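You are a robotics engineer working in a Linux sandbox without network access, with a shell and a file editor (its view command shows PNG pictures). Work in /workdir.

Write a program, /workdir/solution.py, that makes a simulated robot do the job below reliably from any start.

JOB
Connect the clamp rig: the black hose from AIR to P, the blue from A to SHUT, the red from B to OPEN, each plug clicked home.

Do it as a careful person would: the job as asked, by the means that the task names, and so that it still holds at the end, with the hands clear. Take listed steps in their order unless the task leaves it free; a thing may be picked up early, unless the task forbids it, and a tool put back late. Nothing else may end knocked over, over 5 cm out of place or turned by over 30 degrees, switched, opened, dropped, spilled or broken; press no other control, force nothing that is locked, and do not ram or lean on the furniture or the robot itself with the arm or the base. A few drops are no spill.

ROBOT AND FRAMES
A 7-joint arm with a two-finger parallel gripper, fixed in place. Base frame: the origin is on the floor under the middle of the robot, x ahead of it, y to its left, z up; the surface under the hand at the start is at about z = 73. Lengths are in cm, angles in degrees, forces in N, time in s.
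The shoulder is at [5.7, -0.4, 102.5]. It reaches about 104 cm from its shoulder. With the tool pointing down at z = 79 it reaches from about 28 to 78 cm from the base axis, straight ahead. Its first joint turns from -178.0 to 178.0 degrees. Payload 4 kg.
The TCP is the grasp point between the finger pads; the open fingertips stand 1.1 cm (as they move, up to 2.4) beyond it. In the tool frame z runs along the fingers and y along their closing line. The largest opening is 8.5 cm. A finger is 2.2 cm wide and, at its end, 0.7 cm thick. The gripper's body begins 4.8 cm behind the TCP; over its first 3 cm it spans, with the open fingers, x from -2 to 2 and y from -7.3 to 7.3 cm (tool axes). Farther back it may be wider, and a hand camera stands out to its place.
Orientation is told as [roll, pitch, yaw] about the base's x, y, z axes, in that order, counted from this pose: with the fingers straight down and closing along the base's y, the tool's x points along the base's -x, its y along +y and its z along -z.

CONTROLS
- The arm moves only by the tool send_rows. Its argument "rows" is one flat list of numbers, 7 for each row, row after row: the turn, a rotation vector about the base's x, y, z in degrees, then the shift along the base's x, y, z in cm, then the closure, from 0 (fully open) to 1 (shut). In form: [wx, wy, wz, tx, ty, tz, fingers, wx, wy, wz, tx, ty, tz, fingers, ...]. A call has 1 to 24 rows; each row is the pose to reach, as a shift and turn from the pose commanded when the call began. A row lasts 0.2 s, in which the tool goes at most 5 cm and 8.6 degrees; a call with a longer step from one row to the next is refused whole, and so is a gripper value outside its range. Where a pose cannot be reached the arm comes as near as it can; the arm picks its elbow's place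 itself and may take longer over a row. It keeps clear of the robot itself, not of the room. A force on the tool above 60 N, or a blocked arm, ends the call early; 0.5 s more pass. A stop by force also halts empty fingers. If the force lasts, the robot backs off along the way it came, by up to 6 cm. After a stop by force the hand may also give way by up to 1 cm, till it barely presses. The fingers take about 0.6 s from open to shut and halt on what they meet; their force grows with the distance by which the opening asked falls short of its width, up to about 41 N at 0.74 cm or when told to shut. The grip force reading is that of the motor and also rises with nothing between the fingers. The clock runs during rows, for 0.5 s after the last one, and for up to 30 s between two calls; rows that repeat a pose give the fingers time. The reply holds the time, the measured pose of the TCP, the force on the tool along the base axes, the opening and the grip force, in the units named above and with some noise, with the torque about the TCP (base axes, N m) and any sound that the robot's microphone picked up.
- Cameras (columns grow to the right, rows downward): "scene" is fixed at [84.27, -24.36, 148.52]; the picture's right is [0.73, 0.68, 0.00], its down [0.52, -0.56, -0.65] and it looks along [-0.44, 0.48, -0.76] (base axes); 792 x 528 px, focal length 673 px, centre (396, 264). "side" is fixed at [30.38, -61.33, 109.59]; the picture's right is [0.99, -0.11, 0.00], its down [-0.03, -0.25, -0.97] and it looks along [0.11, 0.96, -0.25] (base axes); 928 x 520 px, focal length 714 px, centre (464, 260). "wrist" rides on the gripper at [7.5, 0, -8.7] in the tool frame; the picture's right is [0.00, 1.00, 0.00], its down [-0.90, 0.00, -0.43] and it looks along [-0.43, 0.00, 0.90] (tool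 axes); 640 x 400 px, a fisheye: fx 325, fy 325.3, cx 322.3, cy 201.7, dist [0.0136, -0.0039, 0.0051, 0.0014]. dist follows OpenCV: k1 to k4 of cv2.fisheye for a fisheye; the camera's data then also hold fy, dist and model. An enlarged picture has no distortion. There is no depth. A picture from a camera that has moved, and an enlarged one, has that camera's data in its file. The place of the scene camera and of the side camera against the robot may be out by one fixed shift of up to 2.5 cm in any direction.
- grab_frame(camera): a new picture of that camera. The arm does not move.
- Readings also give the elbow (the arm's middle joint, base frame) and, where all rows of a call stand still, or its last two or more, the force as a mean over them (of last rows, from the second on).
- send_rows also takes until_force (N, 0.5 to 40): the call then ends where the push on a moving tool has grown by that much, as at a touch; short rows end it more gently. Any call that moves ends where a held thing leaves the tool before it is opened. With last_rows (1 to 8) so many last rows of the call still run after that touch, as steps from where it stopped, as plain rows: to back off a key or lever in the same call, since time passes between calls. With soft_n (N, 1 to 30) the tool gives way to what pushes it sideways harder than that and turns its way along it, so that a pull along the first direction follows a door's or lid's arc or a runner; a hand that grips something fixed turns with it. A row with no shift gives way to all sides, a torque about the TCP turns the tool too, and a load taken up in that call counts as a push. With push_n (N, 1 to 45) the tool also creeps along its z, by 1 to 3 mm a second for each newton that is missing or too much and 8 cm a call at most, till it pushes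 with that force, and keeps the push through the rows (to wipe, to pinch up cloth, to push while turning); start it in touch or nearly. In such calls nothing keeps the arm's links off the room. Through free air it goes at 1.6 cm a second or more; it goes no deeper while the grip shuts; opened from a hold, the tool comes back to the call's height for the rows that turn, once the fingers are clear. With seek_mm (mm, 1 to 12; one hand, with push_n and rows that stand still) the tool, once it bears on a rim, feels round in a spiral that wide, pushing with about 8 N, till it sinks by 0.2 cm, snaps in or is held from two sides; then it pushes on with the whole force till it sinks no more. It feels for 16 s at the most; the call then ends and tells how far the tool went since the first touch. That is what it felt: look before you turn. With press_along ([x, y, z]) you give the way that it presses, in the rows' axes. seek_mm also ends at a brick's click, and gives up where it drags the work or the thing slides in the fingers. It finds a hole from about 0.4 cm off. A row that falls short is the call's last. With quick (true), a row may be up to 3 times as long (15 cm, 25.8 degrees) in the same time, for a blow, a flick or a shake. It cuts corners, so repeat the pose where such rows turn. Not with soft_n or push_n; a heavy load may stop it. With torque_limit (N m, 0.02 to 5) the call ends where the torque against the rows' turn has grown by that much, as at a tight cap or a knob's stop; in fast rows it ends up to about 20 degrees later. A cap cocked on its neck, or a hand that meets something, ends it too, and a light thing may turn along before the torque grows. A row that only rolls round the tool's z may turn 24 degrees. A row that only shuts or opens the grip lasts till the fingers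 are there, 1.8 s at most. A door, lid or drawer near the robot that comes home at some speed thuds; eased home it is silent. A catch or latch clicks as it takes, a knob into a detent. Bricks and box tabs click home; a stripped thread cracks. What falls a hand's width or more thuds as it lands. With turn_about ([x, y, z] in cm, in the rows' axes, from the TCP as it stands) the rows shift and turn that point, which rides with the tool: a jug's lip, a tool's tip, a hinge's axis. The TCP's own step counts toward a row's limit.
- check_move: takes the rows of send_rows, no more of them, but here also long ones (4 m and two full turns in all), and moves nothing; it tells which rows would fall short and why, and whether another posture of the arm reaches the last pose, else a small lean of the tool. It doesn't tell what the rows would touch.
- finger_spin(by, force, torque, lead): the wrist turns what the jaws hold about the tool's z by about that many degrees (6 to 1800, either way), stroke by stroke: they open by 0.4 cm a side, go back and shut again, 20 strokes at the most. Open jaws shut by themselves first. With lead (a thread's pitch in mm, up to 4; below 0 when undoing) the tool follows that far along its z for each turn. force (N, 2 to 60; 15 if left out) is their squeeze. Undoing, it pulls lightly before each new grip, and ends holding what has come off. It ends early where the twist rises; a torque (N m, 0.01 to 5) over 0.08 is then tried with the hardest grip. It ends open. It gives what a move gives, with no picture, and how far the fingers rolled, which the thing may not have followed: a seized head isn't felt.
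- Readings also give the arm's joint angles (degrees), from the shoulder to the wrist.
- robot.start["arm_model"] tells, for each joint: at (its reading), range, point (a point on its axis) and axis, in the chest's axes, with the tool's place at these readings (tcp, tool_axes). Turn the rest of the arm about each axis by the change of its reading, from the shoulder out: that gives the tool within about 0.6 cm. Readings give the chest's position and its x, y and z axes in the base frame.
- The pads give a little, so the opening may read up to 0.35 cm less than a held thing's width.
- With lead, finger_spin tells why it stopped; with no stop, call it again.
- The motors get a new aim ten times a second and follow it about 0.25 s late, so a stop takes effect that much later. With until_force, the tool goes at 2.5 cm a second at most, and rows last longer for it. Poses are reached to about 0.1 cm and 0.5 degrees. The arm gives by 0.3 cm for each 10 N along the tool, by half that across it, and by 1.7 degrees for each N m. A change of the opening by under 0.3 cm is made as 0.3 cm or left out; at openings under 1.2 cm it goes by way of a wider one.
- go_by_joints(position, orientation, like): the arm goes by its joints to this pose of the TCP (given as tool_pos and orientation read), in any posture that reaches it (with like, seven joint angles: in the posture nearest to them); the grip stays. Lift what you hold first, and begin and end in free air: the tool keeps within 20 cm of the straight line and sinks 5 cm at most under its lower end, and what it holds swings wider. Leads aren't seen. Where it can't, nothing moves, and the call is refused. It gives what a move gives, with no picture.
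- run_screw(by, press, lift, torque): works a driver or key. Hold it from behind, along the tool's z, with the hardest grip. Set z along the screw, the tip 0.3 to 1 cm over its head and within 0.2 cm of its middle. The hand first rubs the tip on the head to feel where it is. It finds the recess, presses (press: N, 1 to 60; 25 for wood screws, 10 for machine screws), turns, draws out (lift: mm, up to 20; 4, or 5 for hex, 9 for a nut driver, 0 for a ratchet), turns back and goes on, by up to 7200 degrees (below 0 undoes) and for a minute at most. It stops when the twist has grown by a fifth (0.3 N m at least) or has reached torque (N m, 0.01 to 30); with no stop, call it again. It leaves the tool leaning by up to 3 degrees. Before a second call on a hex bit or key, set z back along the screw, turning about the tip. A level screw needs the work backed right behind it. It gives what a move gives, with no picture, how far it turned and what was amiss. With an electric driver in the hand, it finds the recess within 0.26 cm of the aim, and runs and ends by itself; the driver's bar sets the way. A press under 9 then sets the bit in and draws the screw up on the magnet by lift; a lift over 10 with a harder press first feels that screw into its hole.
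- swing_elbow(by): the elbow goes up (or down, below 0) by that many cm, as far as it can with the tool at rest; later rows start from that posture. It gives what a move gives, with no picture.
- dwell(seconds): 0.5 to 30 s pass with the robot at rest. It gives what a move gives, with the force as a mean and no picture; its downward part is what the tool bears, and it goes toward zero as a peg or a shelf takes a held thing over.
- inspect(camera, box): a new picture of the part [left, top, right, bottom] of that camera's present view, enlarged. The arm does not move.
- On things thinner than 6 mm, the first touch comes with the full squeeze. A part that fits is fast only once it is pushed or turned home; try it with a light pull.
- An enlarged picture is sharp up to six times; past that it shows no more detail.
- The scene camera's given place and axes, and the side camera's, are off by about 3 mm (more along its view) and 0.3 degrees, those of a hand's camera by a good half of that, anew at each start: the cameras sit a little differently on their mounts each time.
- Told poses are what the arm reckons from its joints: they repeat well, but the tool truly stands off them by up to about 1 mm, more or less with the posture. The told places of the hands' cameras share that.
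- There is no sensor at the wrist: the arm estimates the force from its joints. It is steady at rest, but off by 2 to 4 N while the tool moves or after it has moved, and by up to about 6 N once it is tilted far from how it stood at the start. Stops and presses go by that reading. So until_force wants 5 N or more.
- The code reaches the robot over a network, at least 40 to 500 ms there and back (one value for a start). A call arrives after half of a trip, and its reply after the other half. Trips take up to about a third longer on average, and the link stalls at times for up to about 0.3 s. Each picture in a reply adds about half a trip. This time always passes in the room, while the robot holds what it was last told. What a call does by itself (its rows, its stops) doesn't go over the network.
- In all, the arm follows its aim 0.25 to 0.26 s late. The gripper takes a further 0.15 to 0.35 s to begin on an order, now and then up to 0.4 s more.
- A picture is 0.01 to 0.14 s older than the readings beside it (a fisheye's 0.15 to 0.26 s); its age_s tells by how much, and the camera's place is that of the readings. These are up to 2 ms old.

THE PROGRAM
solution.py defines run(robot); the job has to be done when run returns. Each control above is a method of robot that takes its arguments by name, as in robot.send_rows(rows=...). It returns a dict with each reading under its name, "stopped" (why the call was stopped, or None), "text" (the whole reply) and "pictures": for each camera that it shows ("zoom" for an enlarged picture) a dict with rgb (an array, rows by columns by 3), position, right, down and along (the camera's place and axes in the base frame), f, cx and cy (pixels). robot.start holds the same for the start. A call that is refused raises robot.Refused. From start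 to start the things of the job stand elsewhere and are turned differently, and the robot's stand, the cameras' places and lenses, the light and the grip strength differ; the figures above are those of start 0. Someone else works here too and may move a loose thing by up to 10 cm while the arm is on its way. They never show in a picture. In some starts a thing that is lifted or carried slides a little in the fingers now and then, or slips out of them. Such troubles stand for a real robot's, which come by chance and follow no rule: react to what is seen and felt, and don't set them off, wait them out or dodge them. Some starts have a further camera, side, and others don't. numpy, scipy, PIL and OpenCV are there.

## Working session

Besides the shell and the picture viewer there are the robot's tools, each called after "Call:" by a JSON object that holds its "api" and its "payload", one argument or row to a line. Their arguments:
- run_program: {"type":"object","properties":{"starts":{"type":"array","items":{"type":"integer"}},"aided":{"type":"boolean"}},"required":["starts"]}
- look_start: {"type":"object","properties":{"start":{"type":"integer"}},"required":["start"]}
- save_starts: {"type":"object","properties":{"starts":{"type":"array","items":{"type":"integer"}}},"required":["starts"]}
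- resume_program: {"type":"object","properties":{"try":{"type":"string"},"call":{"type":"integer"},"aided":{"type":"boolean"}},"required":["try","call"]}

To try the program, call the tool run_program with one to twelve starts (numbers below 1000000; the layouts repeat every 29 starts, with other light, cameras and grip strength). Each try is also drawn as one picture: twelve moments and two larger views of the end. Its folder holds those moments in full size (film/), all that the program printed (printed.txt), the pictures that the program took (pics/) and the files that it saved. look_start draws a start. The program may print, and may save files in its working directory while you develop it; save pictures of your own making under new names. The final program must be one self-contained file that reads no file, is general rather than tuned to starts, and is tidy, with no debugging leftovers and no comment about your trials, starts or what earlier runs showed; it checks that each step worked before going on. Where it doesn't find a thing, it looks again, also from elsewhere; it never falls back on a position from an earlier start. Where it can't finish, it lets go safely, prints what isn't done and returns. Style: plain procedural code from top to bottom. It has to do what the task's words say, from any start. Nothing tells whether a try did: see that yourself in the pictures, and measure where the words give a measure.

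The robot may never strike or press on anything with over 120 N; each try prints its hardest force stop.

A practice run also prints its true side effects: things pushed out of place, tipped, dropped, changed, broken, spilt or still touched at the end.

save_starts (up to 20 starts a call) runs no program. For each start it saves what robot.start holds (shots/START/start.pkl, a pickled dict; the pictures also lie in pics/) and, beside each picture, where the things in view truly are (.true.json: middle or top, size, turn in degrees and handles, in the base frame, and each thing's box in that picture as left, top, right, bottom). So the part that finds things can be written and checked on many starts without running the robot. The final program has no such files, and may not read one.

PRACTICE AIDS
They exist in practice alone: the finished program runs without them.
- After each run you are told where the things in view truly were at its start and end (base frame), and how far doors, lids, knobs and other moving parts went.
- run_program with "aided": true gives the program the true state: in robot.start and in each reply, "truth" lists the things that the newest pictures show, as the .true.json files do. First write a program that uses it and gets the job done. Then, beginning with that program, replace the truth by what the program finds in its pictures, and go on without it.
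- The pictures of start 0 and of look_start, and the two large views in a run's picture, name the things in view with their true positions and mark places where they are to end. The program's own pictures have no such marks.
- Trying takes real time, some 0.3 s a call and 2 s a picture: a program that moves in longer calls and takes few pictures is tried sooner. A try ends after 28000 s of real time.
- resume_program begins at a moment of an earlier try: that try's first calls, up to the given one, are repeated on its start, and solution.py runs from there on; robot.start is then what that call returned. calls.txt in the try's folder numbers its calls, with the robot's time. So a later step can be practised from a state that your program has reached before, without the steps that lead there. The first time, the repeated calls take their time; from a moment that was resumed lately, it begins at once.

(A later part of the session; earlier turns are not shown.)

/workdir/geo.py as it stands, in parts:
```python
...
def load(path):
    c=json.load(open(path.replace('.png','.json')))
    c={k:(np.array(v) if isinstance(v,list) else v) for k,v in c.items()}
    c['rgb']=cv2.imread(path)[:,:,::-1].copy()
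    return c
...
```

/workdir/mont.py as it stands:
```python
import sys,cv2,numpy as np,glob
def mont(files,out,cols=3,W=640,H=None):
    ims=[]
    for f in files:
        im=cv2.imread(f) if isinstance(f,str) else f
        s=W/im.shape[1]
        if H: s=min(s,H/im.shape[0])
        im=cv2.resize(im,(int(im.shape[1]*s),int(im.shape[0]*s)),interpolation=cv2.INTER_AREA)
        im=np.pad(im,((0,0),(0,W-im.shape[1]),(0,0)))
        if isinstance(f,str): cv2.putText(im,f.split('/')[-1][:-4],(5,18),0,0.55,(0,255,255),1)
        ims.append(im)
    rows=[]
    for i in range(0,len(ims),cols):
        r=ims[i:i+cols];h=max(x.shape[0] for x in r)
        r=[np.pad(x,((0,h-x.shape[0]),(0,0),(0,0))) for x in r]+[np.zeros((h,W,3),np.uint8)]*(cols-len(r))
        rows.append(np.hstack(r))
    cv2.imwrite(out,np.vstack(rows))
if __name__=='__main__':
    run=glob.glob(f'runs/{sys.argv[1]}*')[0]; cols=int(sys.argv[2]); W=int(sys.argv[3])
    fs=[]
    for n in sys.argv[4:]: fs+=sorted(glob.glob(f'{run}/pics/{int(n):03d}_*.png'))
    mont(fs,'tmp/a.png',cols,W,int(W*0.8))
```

```bash
cd /workdir; cat src/e_job.py src/z_dev.py dev.py
```

```text
# ---------------------------------------------------------------- finding things

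def rig_guesses(cell):
    """Places where the rig may be: where it was, then where the cameras show it with the arm here and there."""
    if cell["rig"] is not None:
        yield cell["rig"]
    for direction in (0, -45, 45, -90, 90):
        under = at_height(tool_pose(cell)[0], TABLE_Z)
        for camera in ("scene", "wrist"):
            picture = cell["robot"].grab_frame(camera=camera)["pictures"][camera]
            rig, mark = search_rig([view_of(picture, 0.85 * np.linalg.norm(picture["position"] - under))], SHOULDER, 75)
            if mark > RIG_MARK and 25 < span(rig, SHOULDER) < 80:
                yield rig
        travel(cell, (at_height(SHOULDER + 36 * heading(direction), HIGH_Z), upright_tool(direction - 180)), 180)


def check_rig(cell):
    """Find the rig and see that the seated plugs are still there.  False if there is no rig."""
    for guess in rig_guesses(cell):
        middle = at_height(guess[:3], TABLE_Z + 5)
        views = survey(cell, middle, middle, 13, 16)
        rig, mark = search_rig(views, middle, 12)
        if mark < RIG_MARK:
            continue
        if cell["rig"] is None or span(rig, cell["rig"]) > 0.6 or abs(wrap(rig[3] - cell["rig"][3])) > 3:
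            rig = fit_rig(views, np.array([rig[0], rig[1], TABLE_Z, rig[3]]))
            cell["lens_shift"] += rig[2] - TABLE_Z
            for view in views:
                view["eye"] -= (rig[2] - TABLE_Z) * UP
            cell["rig"] = np.array([rig[0], rig[1], TABLE_Z, rig[3]])
        for colour, *sockets in HOSES:
            cell["seated"] -= {name for name in cell["seated"] & {*sockets}
                               if not shows_seated(views, colour, seated_plug(cell["rig"], name))}
        return True
    return False


def shows_seated(views, colour, expected):
    plug, mark = fit_plug(views, colour, expected)
    return mark > SEATED_MARK and np.linalg.norm(plug[0] - expected[0]) < 1.0


def plug_guesses(cell, colour, known):
    """Places where a free plug may be: by its hose's seated end, then where wide pictures show the like."""
    yield from (at_height(centre, TABLE_Z + 3) for centre, _ in known)
    middle, tried = cell["rig"][:3], []
    for plug in guess_plugs(survey(cell, middle, middle, 90, 14), colour, middle, 64, 2):
        place = plug[0]
        if 25 < span(place, SHOULDER) < 80 and is_apart(plug, known) and all(span(place, old) > 10 for old in tried):
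            tried.append(place)
            yield place
        if len(tried) == 3:
            return


def find_free_plugs(cell, colour, known):
    """The plugs of a hose other than the known ones, and the views that show them."""
    middle = cell["rig"][:3]
    for place in plug_guesses(cell, colour, known):
        if span(place, middle) < 18:
            views = survey(cell, place, place, 11, 22)
        else:
            views = survey(cell, place + 10 * heading(bearing(middle - place)), place, 11, 14)
        if plugs := find_plugs(views, colour, place, 12, known):
            return plugs, views
    return [], []


# ---------------------------------------------------------------- handling a plug

def take(cell, colour, option):
    """From high over a plug, go down and close on it.  True if the fingers have it."""
    plug = option["plug"]
    set_opening(cell, GAP)
    if not move(cell, [way_in(holding(plug, option["side"], option["hold"]), plug[1])[1]], step=3.0, rest=2):
        return False
    view = look(cell, plug[0], 4)
    (centre, axis), mark = fit_plug([view], colour, plug)
    sight = unit(centre - view["eye"])
    centre = centre + dot(plug[0] - centre, sight) * sight
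    if mark < NEAR_MARK or np.linalg.norm(centre - plug[0]) > 1.2 or angle_between(axis, plug[1]) > 25:
        return False
    pose = holding((centre, plug[1]), option["side"], option["hold"])
    if not move(cell, [blend(tool_pose(cell), pose, 0.8)], step=0.5, rest=0, until_force=12):
        return False
    if not move(cell, [pose], step=0.2, until_force=8):
        if np.linalg.norm(tool_pose(cell)[0] - pose[0]) > 0.5:
            return False
        shift(cell, 0.15 * UP)
    set_opening(cell, 0)
    return has_plug(cell)


def let_go(cell):
    set_opening(cell, GAP)
    rise(cell)


def put_down(cell, colour, partner):
    """Set the held plug down where it is easy to take again, and let it go."""
    rig, (position, axes) = cell["rig"], tool_pose(cell)
    tethered = partner in cell["seated"]
    move(cell, [(at_height(position, max(position[2], TETHER_Z if tethered else HIGH_Z)), axes)], step=2.0)
    if tethered:
        spots, costs = standing_costs(rig, cell["seated"], partner)
        apart = span(spots, on_rig(rig, SOCKETS[partner]))
        costs += abs(apart - 8) / 2 + span(spots, position) / 10
        spot = spots.reshape(-1, 3)[costs.argmin()]
        pose = at_height(spot, TETHER_Z), upright_tool(twist(axes))
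        move(cell, [(at_height(position, TETHER_Z), pose[1]), pose], step=2.0)
    else:
        spot = at_height(cell["homes"][colour], TABLE_Z + PLUG_TIP)
        travel(cell, (at_height(spot, HIGH_Z), upright_tool(bearing(spot - SHOULDER) - 235)), 235)
    shift(cell, (spot[2] + 4 - tool_pose(cell)[0][2]) * UP, step=2.0)
    shift(cell, -3.7 * UP, step=0.4, until_force=6)
    let_go(cell)


def relocate(cell, colour, partner, plugs, views):
    """Take a plug in whatever way the hand can, and set it down in a better place."""
    holds = [pad_hold(pitch, depth) for pitch in (10, 20, 35, 50, 65, 80) for depth in (0.5, 0.8)]
    options = []
    for plug in plugs:
        others = [other for other in plugs if other is not plug]
        others += [seated_plug(cell["rig"], partner)] if partner in cell["seated"] else []
        sides, costs = take_costs(cell["rig"], cell["seated"], plug, others, holds, views)
        options += [{"cost": cost, "plug": plug, "side": sides[i], "hold": holds[k]} for (k, i), cost in np.ndenumerate(costs)]
    option = min(options, key=lambda option: option["cost"])
    high = way_in(holding(option["plug"], option["side"], option["hold"]), option["plug"][1])[0]
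    if option["cost"] < 20:
        travel(cell, high, winding(high))
        if take(cell, colour, option):
            put_down(cell, colour, partner)
        else:
            let_go(cell)


def look_at_hold(cell, colour, hold, below):
    """How the plug now sits in the fingers (None if it does not), from a view that reaches so far under its tip."""
    position, axes = tool_pose(cell)
    view = look(cell, position + axes @ (hold[0] + (0.3 + below / 2) * hold[1]), 3.0 + below / 2)
    hold, mark = fit_held(view, colour, hold)
    return hold if mark > HELD_MARK and has_plug(cell) else None, view


def line_up(cell, socket, partner, hold, lean, top, height):
    """Bring the plug upright to this height over the socket.  Gives the lean that it took, or None."""
    changes = np.arange(-30, 31, 5.0)
    costs = push_cost(cell["rig"], cell["seated"], socket, partner, hold, lean + changes, [3]) + abs(changes) / 5
    lean += changes[costs.argmin()]
    if costs.min() < TOO_COSTLY and move(cell, [over_socket(top, height, lean, hold)], step=1.2, rest=3):
        return lean
    return None


def push_home(cell, mouth):
    """Push the plug in from where its tip is at the socket's mouth.  True if it clicks."""
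    resting = cell["reply"]["force"][2]
    move(cell, [(mouth[0] - 0.7 * UP, mouth[1])], step=0.25, rest=0, until_force=9)
    if tool_pose(cell)[0][2] > mouth[0][2] - 0.45:
        return False
    for _ in range(9):
        if "snap" in cell["reply"]["text"] or cell["reply"]["force"][2] - resting > 34:
            break
        shift(cell, -0.2 * UP, rest=0)
    return "snap" in cell["reply"]["text"]


def seat(cell, colour, socket, partner, hold, lean):
    """From over the socket, line the plug up by eye and push it home.  True if it clicks."""
    top = on_rig(cell["rig"], SOCKETS[socket])
    for _ in range(4):
        hold, _ = look_at_hold(cell, colour, hold, 0)
        if hold is None or (lean := line_up(cell, socket, partner, hold, lean, top, HOVER)) is None:
            return False
        views = [look(cell, top, 2.5)]
        for _ in range(3):
            aim = over_socket(top, 1.1, lean, hold)
            move(cell, [aim], step=1.0, rest=3)
            hold, view = look_at_hold(cell, colour, hold, 1.8)
            top, mark = fit_socket(views + [view], top)
            if hold is None or mark < SOCKET_MARK:
                return False
            better = over_socket(top, 1.1, lean, hold)
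            if np.linalg.norm(better[0] - aim[0]) < 0.6 and np.linalg.norm(turn_between(aim[1], better[1])) < 4:
                break
        move(cell, [over_socket(top, 0.6, lean, hold)], step=0.5, rest=2)
        if push_home(cell, over_socket(top, 0, lean, hold)):
            return True
        shift(cell, 5 * UP, step=0.6, rest=2)
    return False


def connect(cell, colour, socket, partner):
    """One try at getting a free plug of this hose home in the socket."""
    rig, seated = cell["rig"], cell["seated"]
    plugs, views = find_free_plugs(cell, colour, [seated_plug(rig, partner)] if partner in seated else [])
    if not plugs:
        return
    aside = wrap(bearing(plugs[0][0] - SHOULDER) - bearing(rig[:3] - SHOULDER))
    cell["homes"].setdefault(colour, SHOULDER + 49 * heading(bearing(rig[:3] - SHOULDER) + np.sign(aside) * max(abs(aside), 35)))
    options = grasp_options(rig, seated, socket, partner, plugs, views)
    for _ in range(6):
        if not options:
            break
        option = options[0]
        fetch = way_in(holding(option["plug"], option["side"], option["hold"]), option["plug"][1])
        carry = carry_path(rig, seated, socket, partner, option)
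        travel(cell, fetch[0], option["wind"])
        if in_reach(cell, fetch[1:] + carry + [(carry[-1][0] - (HOVER + 1.5) * UP, carry[-1][1])]):
            if not take(cell, colour, option):
                let_go(cell)
                return
            if move(cell, carry[:2], step=1.5, rest=0) and move(cell, carry[2:-1], step=3.5) and move(cell, carry[-1:], step=2.0, rest=3) \
                    and seat(cell, colour, socket, partner, option["hold"], option["lean"]):
                seated.add(socket)
                let_go(cell)
            elif has_plug(cell):
                put_down(cell, colour, partner)
            else:
                let_go(cell)
            return
        options = [other for other in options if other["plug"] is not option["plug"]
                   or angle_between(other["side"], option["side"]) > 25 or abs(wrap(other["lean"] - option["lean"])) > 15]
    relocate(cell, colour, partner, plugs, views)


# ---------------------------------------------------------------- the job

def run(robot):
    cell = new_cell(robot)
    steps = [(colour, *ends) for colour, first, second in HOSES for ends in ((first, second), (second, first))]
    tries = {socket: 0 for socket in SOCKETS}
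    while check_rig(cell):
        left = [step for step in steps if step[1] not in cell["seated"]]
        if not left or tries[left[0][1]] == MOST_TRIES:
            break
        tries[left[0][1]] += 1
        connect(cell, *left[0])
    missing = [f"{colour} plug in {socket}" for colour, socket, _ in steps if socket not in cell["seated"]]
    print("Not done: " + ", ".join(missing) if missing else "All six plugs are clicked home.")


# ================= DEV LOGGING (not in the final program)
import time as _time
np.set_printoptions(suppress=True, linewidth=200)
_D = {"calls": 0, "pics": 0, "t": 0, "truth": {}, "cell": None, "cpu": _time.process_time()}
def _desc(pl):
    c, a = pl; return f"{(c+0.25*a).round(2)} y{wrap(bearing(a)-90):.0f} t{angle_between(a,-UP):.0f}"
def _log(*a): print(f"[{_D['calls']} p{_D['pics']} {_D['t']:.0f}s]", *a)
def _true(colour, near):
    ts = [t for t in _D["truth"].get("list", []) if t["name"] == colour + " plug"]
    if not ts: return ""
    t = min(ts, key=lambda t: np.linalg.norm(np.array(t["centre"]) - near))
    return f"| true {t['centre']} y{t.get('yaw')} t{t.get('tilt')}"
class _Proxy:
    def __init__(self, robot): self._r = robot; self.start = robot.start; self.Refused = robot.Refused
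    def __getattr__(self, name):
        def call(**kw):
            r = getattr(self._r, name)(**kw); _D["calls"] += 1; _D["pics"] += len(r.get("pictures") or {})
            _D["t"] = r.get("time_s", _D["t"])
            if r.get("truth") and r.get("pictures"): _D["truth"]["list"] = r["truth"]
            if name == "check_move" and "every row is in reach" not in r["text"]: _log("CHECK", r["text"][:260].replace("\n", " "))
            elif name == "go_by_joints": _log("JOINTS", r["joint angles"])
            elif name == "send_rows" and (r["stopped"] or "out of reach" in r["text"]):
                _log("STOP", (r["stopped"] or "out of reach")[:90], r["tool_pos"], r["force"], r["joint angles"])
            if r.get("heard") and r["heard"] != "snap": _log("HEARD", r["heard"])
            return r
        return call
def _wrap(name, after):
    f = globals()[name]
    def g(*a, **k):
        r = f(*a, **k); after(r, *a, **k); return r
    globals()[name] = g
def _hold(h): return f"{h[0].round(2)} a{np.degrees(np.arctan2(h[1][0],h[1][2])):.1f} s{np.degrees(h[1][1]):.1f}"
def _loc(p):
    rig = _D["cell"]["rig"]; return ((p - rig[:3]) @ turn(rig[3] * UP)).round(1)
def _q(cell): return f"q{np.rint(cell['reply']['joint angles']).astype(int)}"
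_marks = []
_wrap("new_cell", lambda r, *a: _D.update(cell=r))
_wrap("fit_plug", lambda r, *a: _marks.append(round(float(r[1]), 2)))
_wrap("search_rig", lambda r, v, *a: _D.update(rigmark=(r[0].round(2), round(float(r[1]), 2))))
_wrap("fit_rig", lambda r, *a: _log("fit_rig", r.round(2), [(t["centre"], t["yaw"]) for t in _D["truth"].get("list", []) if "rig" in t["name"]]))
_seen = []
_f0 = shows_seated
def shows_seated(views, colour, expected):
    plug, mark = fit_plug(views, colour, expected); _marks.pop(); r = _f0(views, colour, expected); _marks.pop()
    _seen.append(f"{colour[:3]} {mark:.1f} {(plug[0]-expected[0]).round(2)} {'' if r else 'NO'} {_true(colour, expected[0])[7:]}"); return r
def _rig(r, cell): _log("check_rig", _D.get("rigmark"), sorted(cell["seated"]), _q(cell), *["\n      " + s for s in _seen]); _seen.clear()
_wrap("check_rig", _rig)
def _found(r, views, colour, *a):
    _log("find", colour, _marks[-7:], *[f"\n      {_desc(p)} loc{_loc(p[0])} {_true(colour, p[0])}" for p in r]); _marks.clear()
_wrap("find_plugs", _found)
def _take(r, cell, colour, o):
    rig = cell["rig"]
    _log("take", r, f"cost {o['cost']:.1f} {_hold(o['hold'])} side{(o['side'] @ turn(rig[3]*UP)).round(1)} L{wrap(o.get('lean',0)-rig[3]):.0f} w{o.get('wind',0):.0f} spin{o.get('spin',0):.0f} arc{o.get('arc',0):.0f}",
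         "near", _marks[-1:], "width", cell["reply"]["width"], cell["reply"]["finger_force"], _q(cell), _true(colour, o["plug"][0])); _marks.clear()
_wrap("take", _take)
def _held(r, view, colour, e):
    p, R = view["tool"]; q = (p + R @ r[0][0], R @ r[0][1]); _log("  held", _hold(r[0]), f"m{r[1]:.1f}", _desc(q), _true(colour, q[0]))
_wrap("fit_held", _held)
_wrap("fit_socket", lambda r, v, top: _log("  socket", r[0].round(2), (r[0] - top).round(2), "loc", ((r[0] - _D["cell"]["rig"][:3]) @ turn(_D["cell"]["rig"][3] * UP)).round(2), f"m{r[1]:.2f}"))
_f1 = push_home
def push_home(cell, mouth):
    tr = []; f = globals()["move"]
    def m(c, *a, **k):
        r = f(c, *a, **k); tr.append((round(float(mouth[0][2] - c["reply"]["tool_pos"][2]), 2), c["reply"]["force"][2])); return r
    f0 = cell["reply"]["force"]; globals()["move"] = m; r = _f1(cell, mouth); globals()["move"] = f
    _log("  push", r, f0, tr, cell["reply"]["force"], _q(cell)); return r
_wrap("line_up", lambda r, c, s, p, h, lean, *a: _log("  line_up", r, "from", lean) if r != lean else None)
_wrap("put_down", lambda r, *a: _log("put_down"))
_wrap("relocate", lambda r, *a: _log("relocate"))
_wrap("connect", lambda r, cell, colour, socket, *a: _log("== connect", colour, socket, socket in cell["seated"], f"cpu {_time.process_time()-_D['cpu']:.0f}"))
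_run = run
def run(robot):
    _run(_Proxy(robot))
import numpy as np,cv2,json,glob,os,sys,time,pickle
from mont import mont
np.set_printoptions(suppress=True,linewidth=160)
src=''.join(open(f).read() for f in sorted(glob.glob('/workdir/src/[a-y]_*.py')))
exec(compile(src,'src','exec'))
import geo
def pic(run,n):
    f=glob.glob(f'/workdir/runs/{run}*/pics/{n:03d}_*.png')[0]; return geo.load(f)
def overlay(p,items,crop=None,up=1):
    v=view_of(p,30); im=cv2.cvtColor(p['rgb'],cv2.COLOR_RGB2BGR)
    im=cv2.resize(im,None,fx=up,fy=up,interpolation=cv2.INTER_CUBIC); allp=[]
    for model,c,a in items:
        uv=(project(v,edge_points(v,model,c,a)[0])+0.5)*up-0.5; allp.append(uv)
        for q in uv: cv2.circle(im,tuple(np.clip(np.rint(q*4),-9999,99999).astype(int).tolist()),4,(0,255,0),-1,cv2.LINE_AA,2)
    if crop and allp:
        m=np.vstack(allp); m=((m.min(0)+m.max(0))/2).astype(int); im=cv2.getRectSubPix(im,(crop,crop),(float(m[0]),float(m[1])))
    return im
def desc(pl):
    c,a=pl; return f"{(c+0.25*a).round(2)} yaw {wrap(bearing(a)-90):.1f} tilt {angle_between(a,-UP):.1f}"
_s0=pickle.load(open('/workdir/shots/0/start.pkl','rb'))
_R0=Rotation.from_euler('xyz',_s0['orientation'],degrees=True).as_matrix()@TOOL_DOWN
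_v0=view_of(_s0['pictures']['wrist'],30); MOUNT=(_R0.T@(_v0['eye']-_s0['tool_pos']),_v0['axes']@_R0)
def tview(p,d=13.5):
    v=view_of(p,d); R=v['axes'].T@MOUNT[1]; v['tool']=(v['eye']-R@MOUNT[0],R); return v
def rundir(run): return sorted(glob.glob(f'/workdir/runs/{run}*'))[0]
def pfile(run,k): return [f for f in sorted(glob.glob(rundir(run)+'/pics/*.png'),key=lambda f:int(f.split('/')[-1].split('_')[0])) if '/000_' not in f][k-1]
def pk(run,k): return geo.load(pfile(run,k))
```

View /workdir/start0/pics/000_scene.png

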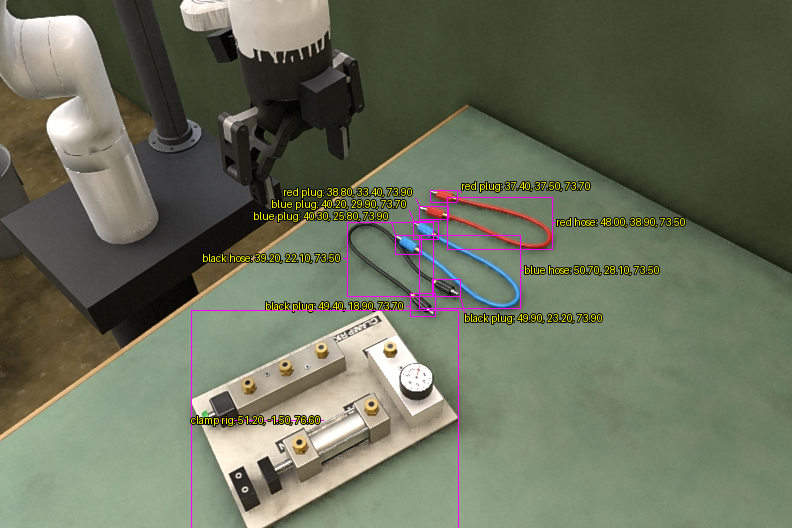

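```bash
cd /workdir; ls runs | tail -5; ls runs/013_start0 runs/013_start0/film; cut -c1-220 runs/013_start0/printed.txt | grep -v "^ *\(bla\|blu\|red\) " | head -120; cat t10.py t16.py
```

```text
010_start0
011_start0
012_start0
013_start0
013_start1
runs/013_start0:
calls.txt
film
film.png
pics
printed.txt
solution.py

runs/013_start0/film:
00_0s.png
01_16s.png
02_54s.png
03_80s.png
04_121s.png
05_153s.png
06_217s.png
07_275s.png
08_382s.png
09_482s.png
10_630s.png
11_674s.png
[8 p4 11s] fit_rig [ 51.37  -1.55  72.91 253.89] [([51.2, -1.5, 76.6], -106.0)]
[8 p4 11s] check_rig (array([ 51.39,  -1.54,  72.42, 253.91]), 0.72) [] q[-29  25 -12  82   6  74  15]
[20 p10 22s] find black [3.8, 3.83, 1.96, 2.13, 1.88, 2.01, 2.01] 
      [49.48 18.93 73.56] y-96 t90 loc[-19.1  -7.8   0.6] | true [49.4, 18.9, 73.7] y-95.0 t90 
      [50.04 23.16 73.88] y-88 t98 loc[-23.3  -8.4   0.8] | true [49.9, 23.2, 73.9] y-83.0 t98
[22 p10 25s] CHECK would fall short: row 8, 9 (row 8: joint 6 at its end (1 is at the shoulder); short by 0.0 cm and 16.0 degrees; another posture of the arm reaches the last pose)
[30 p11 39s] take True cost 5.3 [-0.45  0.    1.96] a39.0 s0.0 side[ 0.  -0.1  1. ] L6 w206 spin-102 arc0 near [4.06] width 1.4 41.2 q[ 105   99   70  137   18  -43 -117] | true [49.9, 23.2, 73.9] y-83.0 t98
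[35 p12 54s]   held [-0.38  0.02  1.91] a39.2 s-0.2 m7.3 [53.41  8.15 86.76] y-139 t0 | true [53.4, 8.3, 86.8] y140.0 t0
[39 p14 58s]   held [-0.4   0.02  1.93] a39.6 s-0.1 m5.9 [53.38  8.29 82.38] y133 t0 | true [53.4, 8.4, 82.5] y140.0 t1
[39 p14 58s]   socket [53.2   8.13 78.99] [-0.17 -0.12 -0.01] loc [-9.81 -0.93  5.99] m0.53
[41 p14 62s] STOP stopped in row 6: the force on the tool changed by as much as was asked; the commanded pos [52.94, 6.63, 82.28] [-0.8, 1.5, 4.0] [2.7, 46.4, 29.6, 106.0, -68.7, 68.5, -30.5]
[41 p14 62s]   push False [0.6, 2.8, 1.0] [(0.45, 4.0)] [-0.8, 1.5, 4.0] q[  3  46  30 106 -69  68 -30]
[43 p15 65s]   held [-0.38  0.02  1.91] a39.3 s-0.2 m7.6 [53.25  8.07 85.82] y-30 t1 | true [53.2, 8.2, 85.9] y140.0 t1
[47 p17 69s]   held [-0.39  0.02  1.92] a39.3 s-0.1 m6.2 [53.18  8.17 82.33] y134 t0 | true [53.2, 8.3, 82.4] y140.0 t1
[47 p17 69s]   socket [53.2   8.14 78.96] [ 0.    0.02 -0.04] loc [-9.82 -0.93  5.96] m0.55
[49 p17 73s]   push False [0.8, 1.7, 0.9] [(0.37, 7.2)] [0.6, -0.1, 7.2] q[  2  46  29 106 -68  68 -31]
[51 p18 75s]   held [-0.38  0.02  1.91] a39.2 s-0.2 m7.5 [53.19  8.09 85.56] y-42 t0 | true [53.2, 8.3, 85.6] y140.0 t1
[55 p20 80s]   held [-0.4   0.02  1.92] a39.2 s-0.1 m6.3 [53.26  8.17 82.28] y122 t0 | true [53.3, 8.3, 82.4] y140.0 t0
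[55 p20 80s]   socket [53.2   8.1  79.01] [ 0.   -0.05  0.05] loc [-9.78 -0.92  6.01] m0.55
[57 p20 83s]   push False [0.0, 3.1, -0.2] [(0.45, 5.1)] [0.0, 3.1, 5.1] q[  2  46  29 106 -68  68 -31]
[59 p21 86s]   held [-0.38  0.02  1.9 ] a39.1 s-0.2 m7.5 [53.28  7.99 85.59] y-36 t0 | true [53.3, 8.2, 85.6] y140.0 t1
[63 p23 90s]   held [-0.4   0.02  1.92] a39.4 s-0.0 m6.3 [53.25  8.09 82.37] y139 t0 | true [53.3, 8.2, 82.4] y140.0 t1
[63 p23 90s]   socket [53.23  8.18 78.96] [ 0.03  0.08 -0.05] loc [-9.86 -0.92  5.96] m0.56
[65 p23 94s]   push False [-0.5, 0.9, 0.5] [(0.39, 6.2)] [-2.4, 1.7, 6.2] q[  2  46  29 106 -68  68 -31]
[71 p23 109s] STOP stopped in row 9: the force on the tool changed by as much as was asked; the commanded pos [47.1, 26.78, 76.95] [1.2, -0.4, 1.0] [44.5, 45.5, 18.8, 97.0, -21.0, 41.5, -36.8]
[74 p23 114s] put_down
[74 p23 114s] == connect black AIR False cpu 8
[80 p26 120s] check_rig (array([ 51.37,  -1.55,  72.54, 253.94]), 0.72) [] q[ -5  26  26  82 -12  75  30]
[92 p32 131s] find black [3.85, 3.73, 2.68, 2.15, 2.15, 2.24, 2.04] 
      [46.69 27.18 73.78] y-112 t85 loc[-26.3 -12.7   0.8] | true [46.5, 27.2, 73.8] y-119.0 t84 
      [40.24 19.03 73.74] y-137 t92 loc[-16.8 -16.6   0.7] | true [40.1, 19.0, 73.7] y-138.0 t90
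[100 p33 146s] take True cost 2.1 [-0.78  0.    2.03] a39.0 s0.0 side[-0. -0.  1.] L176 w258 spin119 arc0 near [4.07] width 1.4 40.7 q[  93   64   39  113   22   36 -133] | true [40.1, 19.0, 73.7] y-138.0 t90
[105 p34 160s]   held [-0.74  0.02  1.95] a38.4 s1.3 m8.1 [53.48  8.27 86.87] y-132 t1 | true [53.3, 8.2, 86.9] y-80.0 t1
[109 p36 164s]   held [-0.74  0.02  1.95] a38.4 s1.2 m7.9 [53.26  8.16 82.31] y21 t0 | true [53.2, 8.1, 82.3] y-80.0 t0
[109 p36 164s]   socket [53.26  8.08 78.85] [-0.11 -0.17 -0.15] loc [-9.78 -0.86  5.85] m0.42
[111 p36 168s] STOP stopped in row 6: the force on the tool changed by as much as was asked; the commanded pos [53.91, 9.92, 81.96] [1.5, 0.8, 0.7] [44.9, 63.1, 40.3, 68.0, -5.6, 81.8, 57.3]
[119 p36 174s]   push True [1.9, -1.6, 0.8] [(0.45, 0.7), (0.44, 4.4), (0.45, 8.2), (0.5, 10.3), (0.56, 12.4), (0.6, 15.2), (0.67, 17.6), (0.72, 19.7), (1.13, 17.0)] [-2.0, 3.4, 17.0] q[45 64 40 67 -6 82 57]
[122 p36 179s] == connect black AIR True cpu 11
[128 p39 186s] check_rig (array([ 51.38,  -1.55,  72.51, 253.72]), 0.71) ['AIR'] q[ 11  31  54  82 -25  79  42] 
[134 p42 193s] find black [2.1, 2.18, 2.38, 2.18, 2.79, 1.86, 2.05] 
      [46.73 11.52 74.7 ] y-12 t82 loc[-11.   -8.1   1.7] | true [47.2, 11.5, 76.4] y-79.0 t5
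[142 p43 208s] take False cost 3.3 [-0.64  0.    2.13] a57.0 s0.0 side[-0.1 -0.2  1. ] L-134 w111 spin36 arc68 near [2.14] width 0.0 33.4 q[-14  41 -17 128 -92  12 175] | true [49.2, 11.1, 75.5] y160.0 t60
[145 p43 214s] == connect black P False cpu 13
[151 p46 221s] check_rig (array([ 51.41,  -1.58,  72.53, 253.75]), 0.71) ['AIR'] q[ 12  32  56  82 -26  79  43] 
[157 p49 228s] find black [3.81, 2.59, 2.25, 2.1, 2.25, 2.41, 1.75] 
      [51.59  0.34 75.69] y-173 t54 loc[-2.1 -0.4  2.8] | true [51.5, 0.4, 75.7] y174.0 t50
[165 p50 243s] take True cost 3.8 [-0.75  0.    2.08] a45.0 s0.0 side[0.5 0.2 0.8] L-4 w264 spin-27 arc-33 near [4.16] width 1.4 40.3 q[ 44  57  64 106 -54  52 -41] | true [51.5, 0.4, 75.7] y174.0 t50
[169 p51 249s]   held [-0.47  0.02  2.17] a45.4 s0.4 m8.4 [47.08  2.26 86.49] y106 t1 | true [47.1, 2.4, 86.6] y102.0 t1
[173 p53 253s]   held [-0.46  0.02  2.16] a45.4 s0.3 m7.4 [47.21  2.44 82.34] y7 t0 | true [47.2, 2.6, 82.4] y102.0 t0
[173 p53 253s]   socket [47.11  2.37 78.96] [-0.09 -0.04 -0.04] loc [-2.58 -5.18  5.96] m0.53
[175 p53 257s]   push False [-0.2, 2.7, -1.2] [(0.39, 6.0)] [-2.8, 1.8, 6.0] q[  2  52  50 120 -78  86 -10]
[177 p54 260s]   held [-0.47  0.02  2.16] a46.0 s0.4 m8.3 [47.18  2.33 85.52] y125 t1 | true [47.2, 2.5, 85.6] y102.0 t1
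[181 p56 264s]   held [-0.47  0.01  2.17] a46.4 s0.2 m7.1 [47.11  2.36 82.31] y-135 t0 | true [47.2, 2.5, 82.4] y102.0 t0
[181 p56 264s]   socket [47.08  2.32 78.98] [-0.03 -0.05  0.03] loc [-2.53 -5.2   5.98] m0.53
[183 p56 268s]   push False [1.8, 2.8, -0.4] [(0.4, 3.9)] [-1.3, 0.1, 3.9] q[  0  53  49 120 -78  86 -10]
[185 p57 271s]   held [-0.46  0.02  2.16] a46.6 s0.3 m8.4 [47.06  2.27 85.54] y111 t0 | true [47.1, 2.5, 85.6] y102.0 t0
[189 p59 275s]   held [-0.47  0.01  2.18] a46.7 s0.0 m7.2 [47.14  2.31 82.36] y-162 t1 | true [47.2, 2.5, 82.4] y102.0 t0
[189 p59 275s]   socket [47.04  2.2  79.06] [-0.04 -0.12  0.08] loc [-2.4  -5.2   6.06] m0.51
[197 p59 283s]   push True [0.0, 1.3, 0.4] [(0.48, 6.3), (0.69, 4.1), (0.72, 8.4), (0.79, 13.3), (0.82, 15.1), (0.92, 16.8), (1.37, 11.7)] [-2.2, 3.8, 11.7] q[ -1  55  48 119 -79  88  -9]
[200 p59 288s] == connect black P True cpu 18
[206 p62 296s] check_rig (array([ 51.42,  -1.57,  72.48, 253.66]), 0.7) ['AIR', 'P'] q[ 48  30  50  82 -23  78   1] 
[218 p68 308s] find blue [4.5, 4.4, 3.24, 3.45, 2.74, 2.05, 1.73] 
      [40.41 30.54 73.81] y90 t91 loc[-27.9 -19.2   0.8] | true [40.3, 30.6, 73.7] y90.0 t90 
      [40.44 25.74 73.98] y97 t101 loc[-23.3 -17.8   0.9] | true [40.3, 25.8, 73.9] y102.0 t98
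[227 p69 326s] take True cost 4.3 [-0.3   0.    2.05] a51.0 s0.0 side[-0.1  0.2  1. ] L-14 w29 spin-308 arc0 near [4.89] width 1.4 41.3 q[ 24  74  -5  52 -11 101 162] | true [40.3, 25.8, 73.9] y102.0 t98
[233 p70 346s]   held [-0.38  0.02  2.06] a49.5 s-0.4 m8.5 [45.85 -2.04 86.83] y-43 t2 | true [45.9, -1.9, 86.9] y116.0 t1
[237 p72 350s]   held [-0.38  0.01  2.07] a49.4 s-0.5 m8.8 [45.9  -2.18 82.27] y-45 t0 | true [45.9, -2.0, 82.3] y116.0 t0
[237 p72 350s]   socket [45.75 -2.25 78.98] [-0.13 -0.05 -0.02] loc [ 2.23 -5.21  5.98] m0.51
[243 p72 356s]   push True [3.3, 2.0, -0.6] [(0.56, 4.1), (0.66, 7.7), (0.72, 9.4), (0.78, 12.6), (1.22, 10.0)] [-1.4, -0.1, 10.0] q[ 96 -68 118 124  19  23 -97]
[246 p72 362s] == connect blue A True cpu 22
[252 p75 370s] check_rig (array([ 51.42,  -1.55,  72.45, 253.71]), 0.69) ['A', 'AIR', 'P'] q[155 -46  99  83  45  88 -55] 
[258 p78 377s] find blue [4.03, 2.11, 2.06, 1.88, 1.97, 2.24, 1.65] 
      [39.61 -0.81 75.22] y-123 t7 loc[  2.5 -11.5   2.5] | true [39.5, -0.8, 75.2] y110.0 t8
[266 p79 393s] take True cost 3.5 [-0.47  0.    1.93] a33.0 s0.0 side[ 1.  -0.2  0. ] L156 w293 spin167 arc207 near [5.08] width 1.4 41.1 q[ 111  -51  139  142   25   -5 -103] | true [39.5, -0.8, 75.2] y110.0 t8
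[271 p80 404s]   held [-0.4   0.02  1.8 ] a34.4 s0.1 m9.0 [57.54  0.72 87.48] y-37 t1 | true [57.4, 0.7, 87.4] y-81.0 t2
[275 p82 408s]   held [-0.4   0.02  1.8 ] a34.7 s-0.0 m9.6 [57.4   0.66 82.99] y39 t0 | true [57.2, 0.6, 83.0] y-80.0 t0
[275 p82 408s]   socket [57.43  0.84 79.69] [0.04 0.12 0.09] loc [-3.98  5.16  6.69] m0.65
[283 p82 416s]   push True [0.1, -1.8, 0.1] [(0.45, 6.2), (0.66, 5.7), (0.7, 8.3), (0.75, 10.4), (0.81, 12.5), (0.89, 15.7), (1.29, 11.7)] [-1.0, -1.7, 11.7] q[172 -75 119  54  66 111  11]
[285 p82 420s] STOP out of reach [59.98, 3.92, 85.43] [0.3, 0.8, 1.5] [175.3, -75.2, 113.7, 46.7, 71.0, 117.3, 14.2]
[286 p82 420s] STOP out of reach [59.81, 3.82, 87.04] [1.8, 0.0, 1.9] [175.1, -73.1, 115.2, 47.1, 68.8, 117.3, 14.8]
[287 p82 422s] == connect blue SHUT True cpu 25
[293 p85 429s] check_rig (array([ 51.44,  -1.51,  72.32, 253.37]), 0.63) ['A', 'AIR', 'P', 'SHUT'] q[117 -45 101  82  44  88 -16] 
[302 p89 438s] STOP out of reach [48.21, 28.37, 101.02] [1.2, 0.3, -1.0] [175.4, -54.6, 90.7, 76.1, 55.1, 97.5, -34.7]
[303 p89 445s] JOINTS [48.5, 32.2, 17.4, 70.0, -9.1, 79.1, 7.0]
[306 p91 447s] find red [4.57, 4.56, 3.36, 3.16, 2.02, 1.98, 1.59] 
      [38.9  33.47 73.88] y117 t99 loc[-30.3 -21.5   0.8] | true [38.8, 33.4, 73.9] y121.0 t97 
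      [37.57 37.52 73.69] y110 t91 loc[-33.9 -23.9   0.7] | true [37.4, 37.5, 73.7] y110.0 t90
[315 p92 465s] take True cost 8.5 [-0.53  0.    2.16] a63.0 s0.0 side[-0.1  0.1  1. ] L-4 w18 spin-317 arc0 near [4.7] width 1.36 41.1 q[ 33  70 -19  54   6  92 160] | true [38.8, 33.4, 73.9] y121.0 t97
[322 p93 487s]   held [-0.48  0.02  2.13] a61.3 s-0.9 m8.4 [44.55 -6.88 86.72] y-50 t2 | true [44.6, -6.7, 86.8] y127.0 t1
[326 p95 491s]   held [-0.51  0.03  2.16] a59.4 s-0.6 m8.4 [44.59 -6.76 82.35] y-4 t2 | true [44.6, -6.7, 82.4] y127.0 t1
[326 p95 491s]   socket [44.35 -6.91 78.98] [-0.2  -0.09 -0.02] loc [ 7.09 -5.27  5.98] m0.48
[328 p95 495s]   push False [0.3, 3.5, 0.6] [(0.43, 5.5)] [2.9, 5.6, 5.5] q[ 94 -71 126 108  -2  48 -63]
[330 p96 498s]   held [-0.5   0.02  2.16] a58.5 s-0.6 m8.1 [44.31 -6.9  85.5 ] y-25 t1 | true [44.3, -6.8, 85.6] y127.0 t1
[334 p98 502s]   held [-0.51  0.02  2.16] a58.1 s-0.4 m8.3 [44.38 -6.91 82.33] y23 t0 | true [44.4, -6.8, 82.4] y126.0 t1
[334 p98 502s]   socket [44.37 -6.91 78.98] [ 0.03 -0.   -0.  ] loc [ 7.09 -5.24  5.98] m0.49
[340 p98 509s]   push True [0.0, 2.0, 2.2] [(0.57, 5.8), (0.68, 9.4), (0.76, 12.3), (0.83, 17.2), (1.22, 12.3)] [0.0, 3.4, 12.3] q[ 95 -70 128 109  -3  46 -62]
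[343 p98 514s] == connect red B True cpu 31
[349 p101 522s] check_rig (array([ 51.4 ,  -1.51,  72.29, 253.45]), 0.63) ['A', 'AIR', 'B', 'P', 'SHUT'] q[158 -38 113  82  36  82 -48] 
[355 p104 529s] find red [4.55, 2.15, 2.0, 1.8, 2.28, 2.16, 2.19] 
      [38.04 -9.39 75.2 ] y-89 t9 loc[ 11.2 -10.7   2.4] | true [37.9, -9.3, 75.2] y133.0 t8
[363 p105 546s] take True cost 2.1 [-0.45  0.    1.96] a39.0 s0.0 side[ 1.  -0.2 -0.1] L36 w277 spin47 arc152 near [4.7] width 1.4 40.3 q[ 86 -63 133 131   1  16 -58] | true [37.9, -9.3, 75.2] y133.0 t8
[367 p106 554s]   held [-0.35  0.02  1.9 ] a39.9 s0.2 m8.9 [54.87 -8.06 87.36] y-161 t1 | true [54.9, -7.9, 87.4] y-179.0 t1
[371 p108 558s]   held [-0.37  0.02  1.93] a40.3 s0.1 m8.6 [54.83 -7.96 82.89] y-169 t1 | true [54.8, -7.8, 82.9] y-179.0 t0
[371 p108 558s]   socket [54.77 -7.94 79.61] [-0.08 -0.03  0.01] loc [5.2  5.03 6.61] m0.51
[373 p108 562s]   push False [2.7, 3.0, 0.2] [(0.42, 7.5)] [0.3, 0.7, 7.5] q[131 -69 130  64  13  86 -60]
[375 p109 564s]   held [-0.35  0.02  1.9 ] a39.9 s0.1 m9.3 [54.75 -8.03 86.1 ] y22 t1 | true [54.7, -7.8, 86.1] y-179.0 t1
[379 p111 569s]   held [-0.37  0.02  1.93] a40.2 s-0.1 m8.5 [54.8  -8.   82.99] y-147 t1 | true [54.8, -7.8, 83.0] y-179.0 t0
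[379 p111 569s]   socket [54.73 -7.94 79.58] [-0.03  0.01 -0.04] loc [5.2  5.   6.58] m0.51
[381 p111 573s]   push False [0.8, 0.8, 1.6] [(0.43, 8.7)] [1.1, 1.0, 8.7] q[131 -69 130  64  13  85 -61]
[383 p112 576s]   held [-0.35  0.03  1.9 ] a41.6 s-0.4 m9.1 [54.72 -8.02 86.13] y-151 t1 | true [54.7, -7.8, 86.1] y-178.0 t1
[387 p114 580s]   held [-0.34  0.02  1.9 ] a41.8 s-0.5 m8.5 [54.74 -7.98 82.87] y-175 t0 | true [54.7, -7.8, 82.9] y-178.0 t0
[387 p114 580s]   socket [54.72 -7.88 79.56] [-0.01  0.05 -0.01] loc [5.15 4.98 6.56] m0.51
[389 p114 583s]   push False [0.5, 0.4, 0.6] [(0.38, 6.8)] [-0.1, 0.8, 6.8] q[131 -70 129  62  13  87 -60]
[391 p115 586s]   held [-0.35  0.03  1.9 ] a42.4 s-0.4 m8.9 [54.78 -7.98 86.13] y-148 t0 | true [54.7, -7.8, 86.2] y-177.0 t0
[395 p117 590s]   held [-0.36  0.02  1.91] a42.5 s-0.4 m8.7 [54.77 -7.87 82.88] y-150 t0 | true [54.7, -7.7, 82.9] y-178.0 t0
[395 p117 590s]   socket [54.74 -7.93 79.57] [ 0.02 -0.05  0.01] loc [5.19 5.01 6.57] m0.51
[397 p117 594s]   push False [2.2, 1.1, 0.2] [(0.41, 6.0)] [2.0, 1.3, 6.0] q[131 -71 129  61  13  88 -60]
[402 p117 606s] STOP stopped in row 9: the force on the tool changed by as much as was asked; the commanded pos [46.08, -15.81, 76.91] [0.6, 1.3, 1.6] [132.6, -44.8, 145.9, 110.4, 40.6, 37.3, -82.1]
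[405 p117 611s] put_down
[405 p117 611s] == connect red OPEN False cpu 39
from dev import *
import dev
L=pickle.load(open('tmp/layouts.pkl','rb'))
dev.footprint_cost=lambda v,p:0
def show(o,rig,plugs):
    h=o['hold']; return f"{o['cost']:.1f} p{[i for i,q in enumerate(plugs) if q is o['plug']][0]} a{np.degrees(np.arctan2(h[1][0],h[1][2])):.0f} L{wrap(o['lean']-rig[3]):.0f}"
t=time.time()
for s in range(29):
    rig,pl=L[s]; rig[2]=73; seated=set(); out=[]
    for col,a,b in HOSES:
        ps=pl[col]; o=grasp_options(rig,seated,a,b,ps,[])
        if not o: out.append('none'); seated|={a,b}; continue
        o=o[0]; txt=show(o,rig,ps); seated.add(a)
        other=[q for q in ps if q is not o['plug']][0]; ap=other[0]-o['plug'][0]
        bend=np.degrees(np.arctan2(np.cross(o['side'],o['plug'][1])@ap,o['side']@ap))
        U=heading(o['lean']+bend); spot=on_rig(rig,SOCKETS[a])+6.7*U-2*heading(o['lean']); spot[2]=floor_under(rig,spot,BLOCKS)+2.45
        q=[(spot,unit(-UP-0.24*U))]; o2=grasp_options(rig,seated,b,a,q,[]); seated.add(b); l=(spot-rig[:3])@turn(rig[3]*UP)
        if not o2: out.append(txt+' > none'); continue
        o2=o2[0]
        out.append(txt+f' ({l[0]:.0f},{l[1]:.0f}) > '+show(o2,rig,q)+f" g{wrap(bearing(o2['side'])-rig[3]):.0f} w{o2['wind']:.0f} s{o2['spin']:.0f}/{o2['arc']:.0f}")
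    print(s,' | '.join(out))
print(time.time()-t)
from dev import *
import dev; dev.WALL_MARK=0
L=pickle.load(open('tmp/layouts.pkl','rb'))
for s in range(40):
    st=pickle.load(open(f'shots/{s}/start.pkl','rb')); rig,pl=L[s%29]; out=[]
    vs=[view_of(st['pictures'][c],40) for c in ('wrist','scene')]
    for col in ('black','red'):
        place=pl[col][0][0]
        for v in (vs[:1],vs[1:],vs):
            dev.WALL_MARK=0; n,d=find_wall(v,place,bearing(place-rig[:3])); m=0
            for th in (0.03,0.06,0.1,0.15,0.2,0.3):
                dev.WALL_MARK=th
                if find_wall(v,place,bearing(place-rig[:3])): m=th
            out.append(f"{bearing(n):4.0f}/{d:3.0f}/{m:.2f}")
    print(s,' '.join(out),'red gap',round(d-place@n))
```

```bash
cd /workdir; cut -c1-230 runs/013_start1/printed.txt | grep -v "^ *\(bla\|blu\|red\) \|held\|socket\|push False" | head -70; tail -5 runs/013_start1/printed.txt | cut -c1-400; python3 - <<'E'
import pickle
s=pickle.load(open('/workdir/shots/0/start.pkl','rb'))
print(s['arm_model'])
E
```

```text
[8 p4 10s] fit_rig [ 63.57  17.98  73.3  292.6 ] [([63.4, 17.7, 76.6], -68.0)]
[8 p4 10s] check_rig (array([ 63.57,  18.  ,  72.69, 292.48]), 0.69) [] q[ 14  48  34  44 -25  94  26]
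[20 p10 22s] find black [4.11, 4.15, 2.4, 2.34, 2.6, 1.79, 1.9] 
      [48.07 39.85 73.72] y-21 t91 loc[-26.   -6.1   0.7] | true [47.9, 39.6, 73.7] y-20.0 t90 
      [44.01 41.44 73.83] y-13 t99 loc[-29.   -9.2   0.8] | true [43.8, 41.2, 73.9] y-8.0 t98
[28 p11 38s] take True cost 3.3 [-0.78  0.    2.03] a39.0 s0.0 side[ 0.1 -0.1  1. ] L7 w150 spin-137 arc0 near [3.92] width 1.37 43.6 q[  44   65   27  124 -130   83  168] | true [43.8, 41.2, 73.9] y-8.0 t98
[69 p23 108s] STOP stopped in row 9: the force on the tool changed by as much as was asked; the commanded pos [35.98, 38.78, 76.96] [-1.4, 0.8, 0.9] [74.0, 48.6, 35.5, 97.6, -36.9, 46.4, -24.0]
[72 p23 113s] put_down
[72 p23 113s] == connect black AIR False cpu 8
[78 p26 119s] check_rig (array([ 63.6 ,  18.03,  72.42, 292.36]), 0.69) [] q[ 15  48  36  44 -26  94  27]
[90 p32 130s] find black [4.01, 4.47, 4.02, 2.21, 2.4, 1.63, 2.24] 
      [34.6 39.7 74.8] y-144 t95 loc[-31.4 -18.5   1.8] | true [34.4, 39.4, 74.7] y-140.0 t95 
      [27.   36.56 73.77] y-162 t90 loc[-31.5 -26.6   0.8] | true [26.8, 36.3, 73.7] y-162.0 t90
[94 p32 140s] STOP stopped in row 7: the arm was blocked (forearm on something outside); the commanded pose i [33.48, 40.76, 89.28] [-1.1, -0.9, -0.3] [102.0, 55.3, 56.1, 79.9, -9.3, 72.4, -112.9]
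[94 p32 140s] take False cost 0.8 [-0.45  0.    1.96] a39.0 s0.0 side[-0.  -0.2  1. ] L-3 w295 spin-10 arc0 near [] width 2.69 0.0 q[ 102   55   56   80   -9   72 -113] | true [34.4, 39.4, 74.7] y-140.0 t95
[97 p32 145s] == connect black AIR False cpu 10
[103 p35 152s] check_rig (array([ 63.59,  18.02,  72.43, 292.5 ]), 0.68) [] q[ 12  48  29  43 -21  93  24]
[115 p41 163s] find black [4.29, 3.89, 4.29, 2.19, 2.4, 2.42, 2.26] 
      [34.6  39.73 74.72] y-143 t96 loc[-31.5 -18.4   1.7] | true [34.4, 39.4, 74.7] y-140.0 t95 
      [26.92 36.59 73.65] y-165 t89 loc[-31.5 -26.7   0.7] | true [26.8, 36.3, 73.7] y-162.0 t90
[119 p41 173s] STOP stopped in row 7: the arm was blocked (forearm on something outside); the commanded pose i [33.39, 40.81, 88.35] [-0.4, -0.4, 0.6] [101.2, 55.7, 51.0, 79.6, -3.5, 71.7, -117.7]
[119 p41 173s] take False cost 0.8 [-0.45  0.    1.96] a39.0 s0.0 side[-0.1 -0.2  1. ] L-3 w294 spin-11 arc0 near [] width 2.77 0.1 q[ 101   56   51   80   -4   72 -118] | true [34.4, 39.4, 74.7] y-140.0 t95
[122 p41 178s] == connect black AIR False cpu 12
[128 p44 184s] check_rig (array([ 63.59,  18.01,  72.41, 292.45]), 0.69) [] q[ 10  47  23  43 -17  92  23]
Not done: black plug in AIR, black plug in P, blue plug in A, blue plug in SHUT, red plug in B, red plug in OPEN
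[119 p41 173s] STOP stopped in row 7: the arm was blocked (forearm on something outside); the commanded pose i [33.39, 40.81, 88.35] [-0.4, -0.4, 0.6] [101.2, 55.7, 51.0, 79.6, -3.5, 71.7, -117.7]
[119 p41 173s] take False cost 0.8 [-0.45  0.    1.96] a39.0 s0.0 side[-0.1 -0.2  1. ] L-3 w294 spin-11 arc0 near [] width 2.77 0.1 q[ 101   56   51   80   -4   72 -118] | true [34.4, 39.4, 74.7] y-140.0 t95
[122 p41 178s] == connect black AIR False cpu 12
[128 p44 184s] check_rig (array([ 63.59,  18.01,  72.41, 292.45]), 0.69) [] q[ 10  47  23  43 -17  92  23]
Not done: black plug in AIR, black plug in P, blue plug in A, blue plug in SHUT, red plug in B, red plug in OPEN
{'at': [-36.93, 23.81, -63.27, 88.82, 21.41, 80.62, 152.07], 'range': [[-175.0, 175.0], [-126.0, 126.0], [-175.0, 175.0], [2.0, 145.0], [-175.0, 175.0], [-117.0, 117.0], [-175.0, 175.0]], 'point': [[6.0, 0.0, -12.84], [5.68, -0.43, 0.0], [12.08, -6.04, 19.25], [18.63, -10.6, 38.72], [36.56, -0.44, 35.56], [45.79, 4.46, 33.84], [45.78, 4.49, 17.1]], 'axis': [[0.0, 0.0, 1.0], [0.6009, 0.7993, 0.0], [-0.3227, 0.2426, -0.9149], [-0.3829, 0.8505, 0.3606], [-0.8721, -0.4616, 0.1627], [-0.4677, 0.8839, 0.0004], [-0.0001, -0.0005, 1.0]], 'slides': [False, False, False, False, False, False, False], 'tcp': [45.78, 4.5, 2.89], 'tool_axes': [[-1.0, 0.0008, -0.0001], [0.0008, 1.0, 0.0005], [0.0001, 0.0005, -1.0]]}
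```

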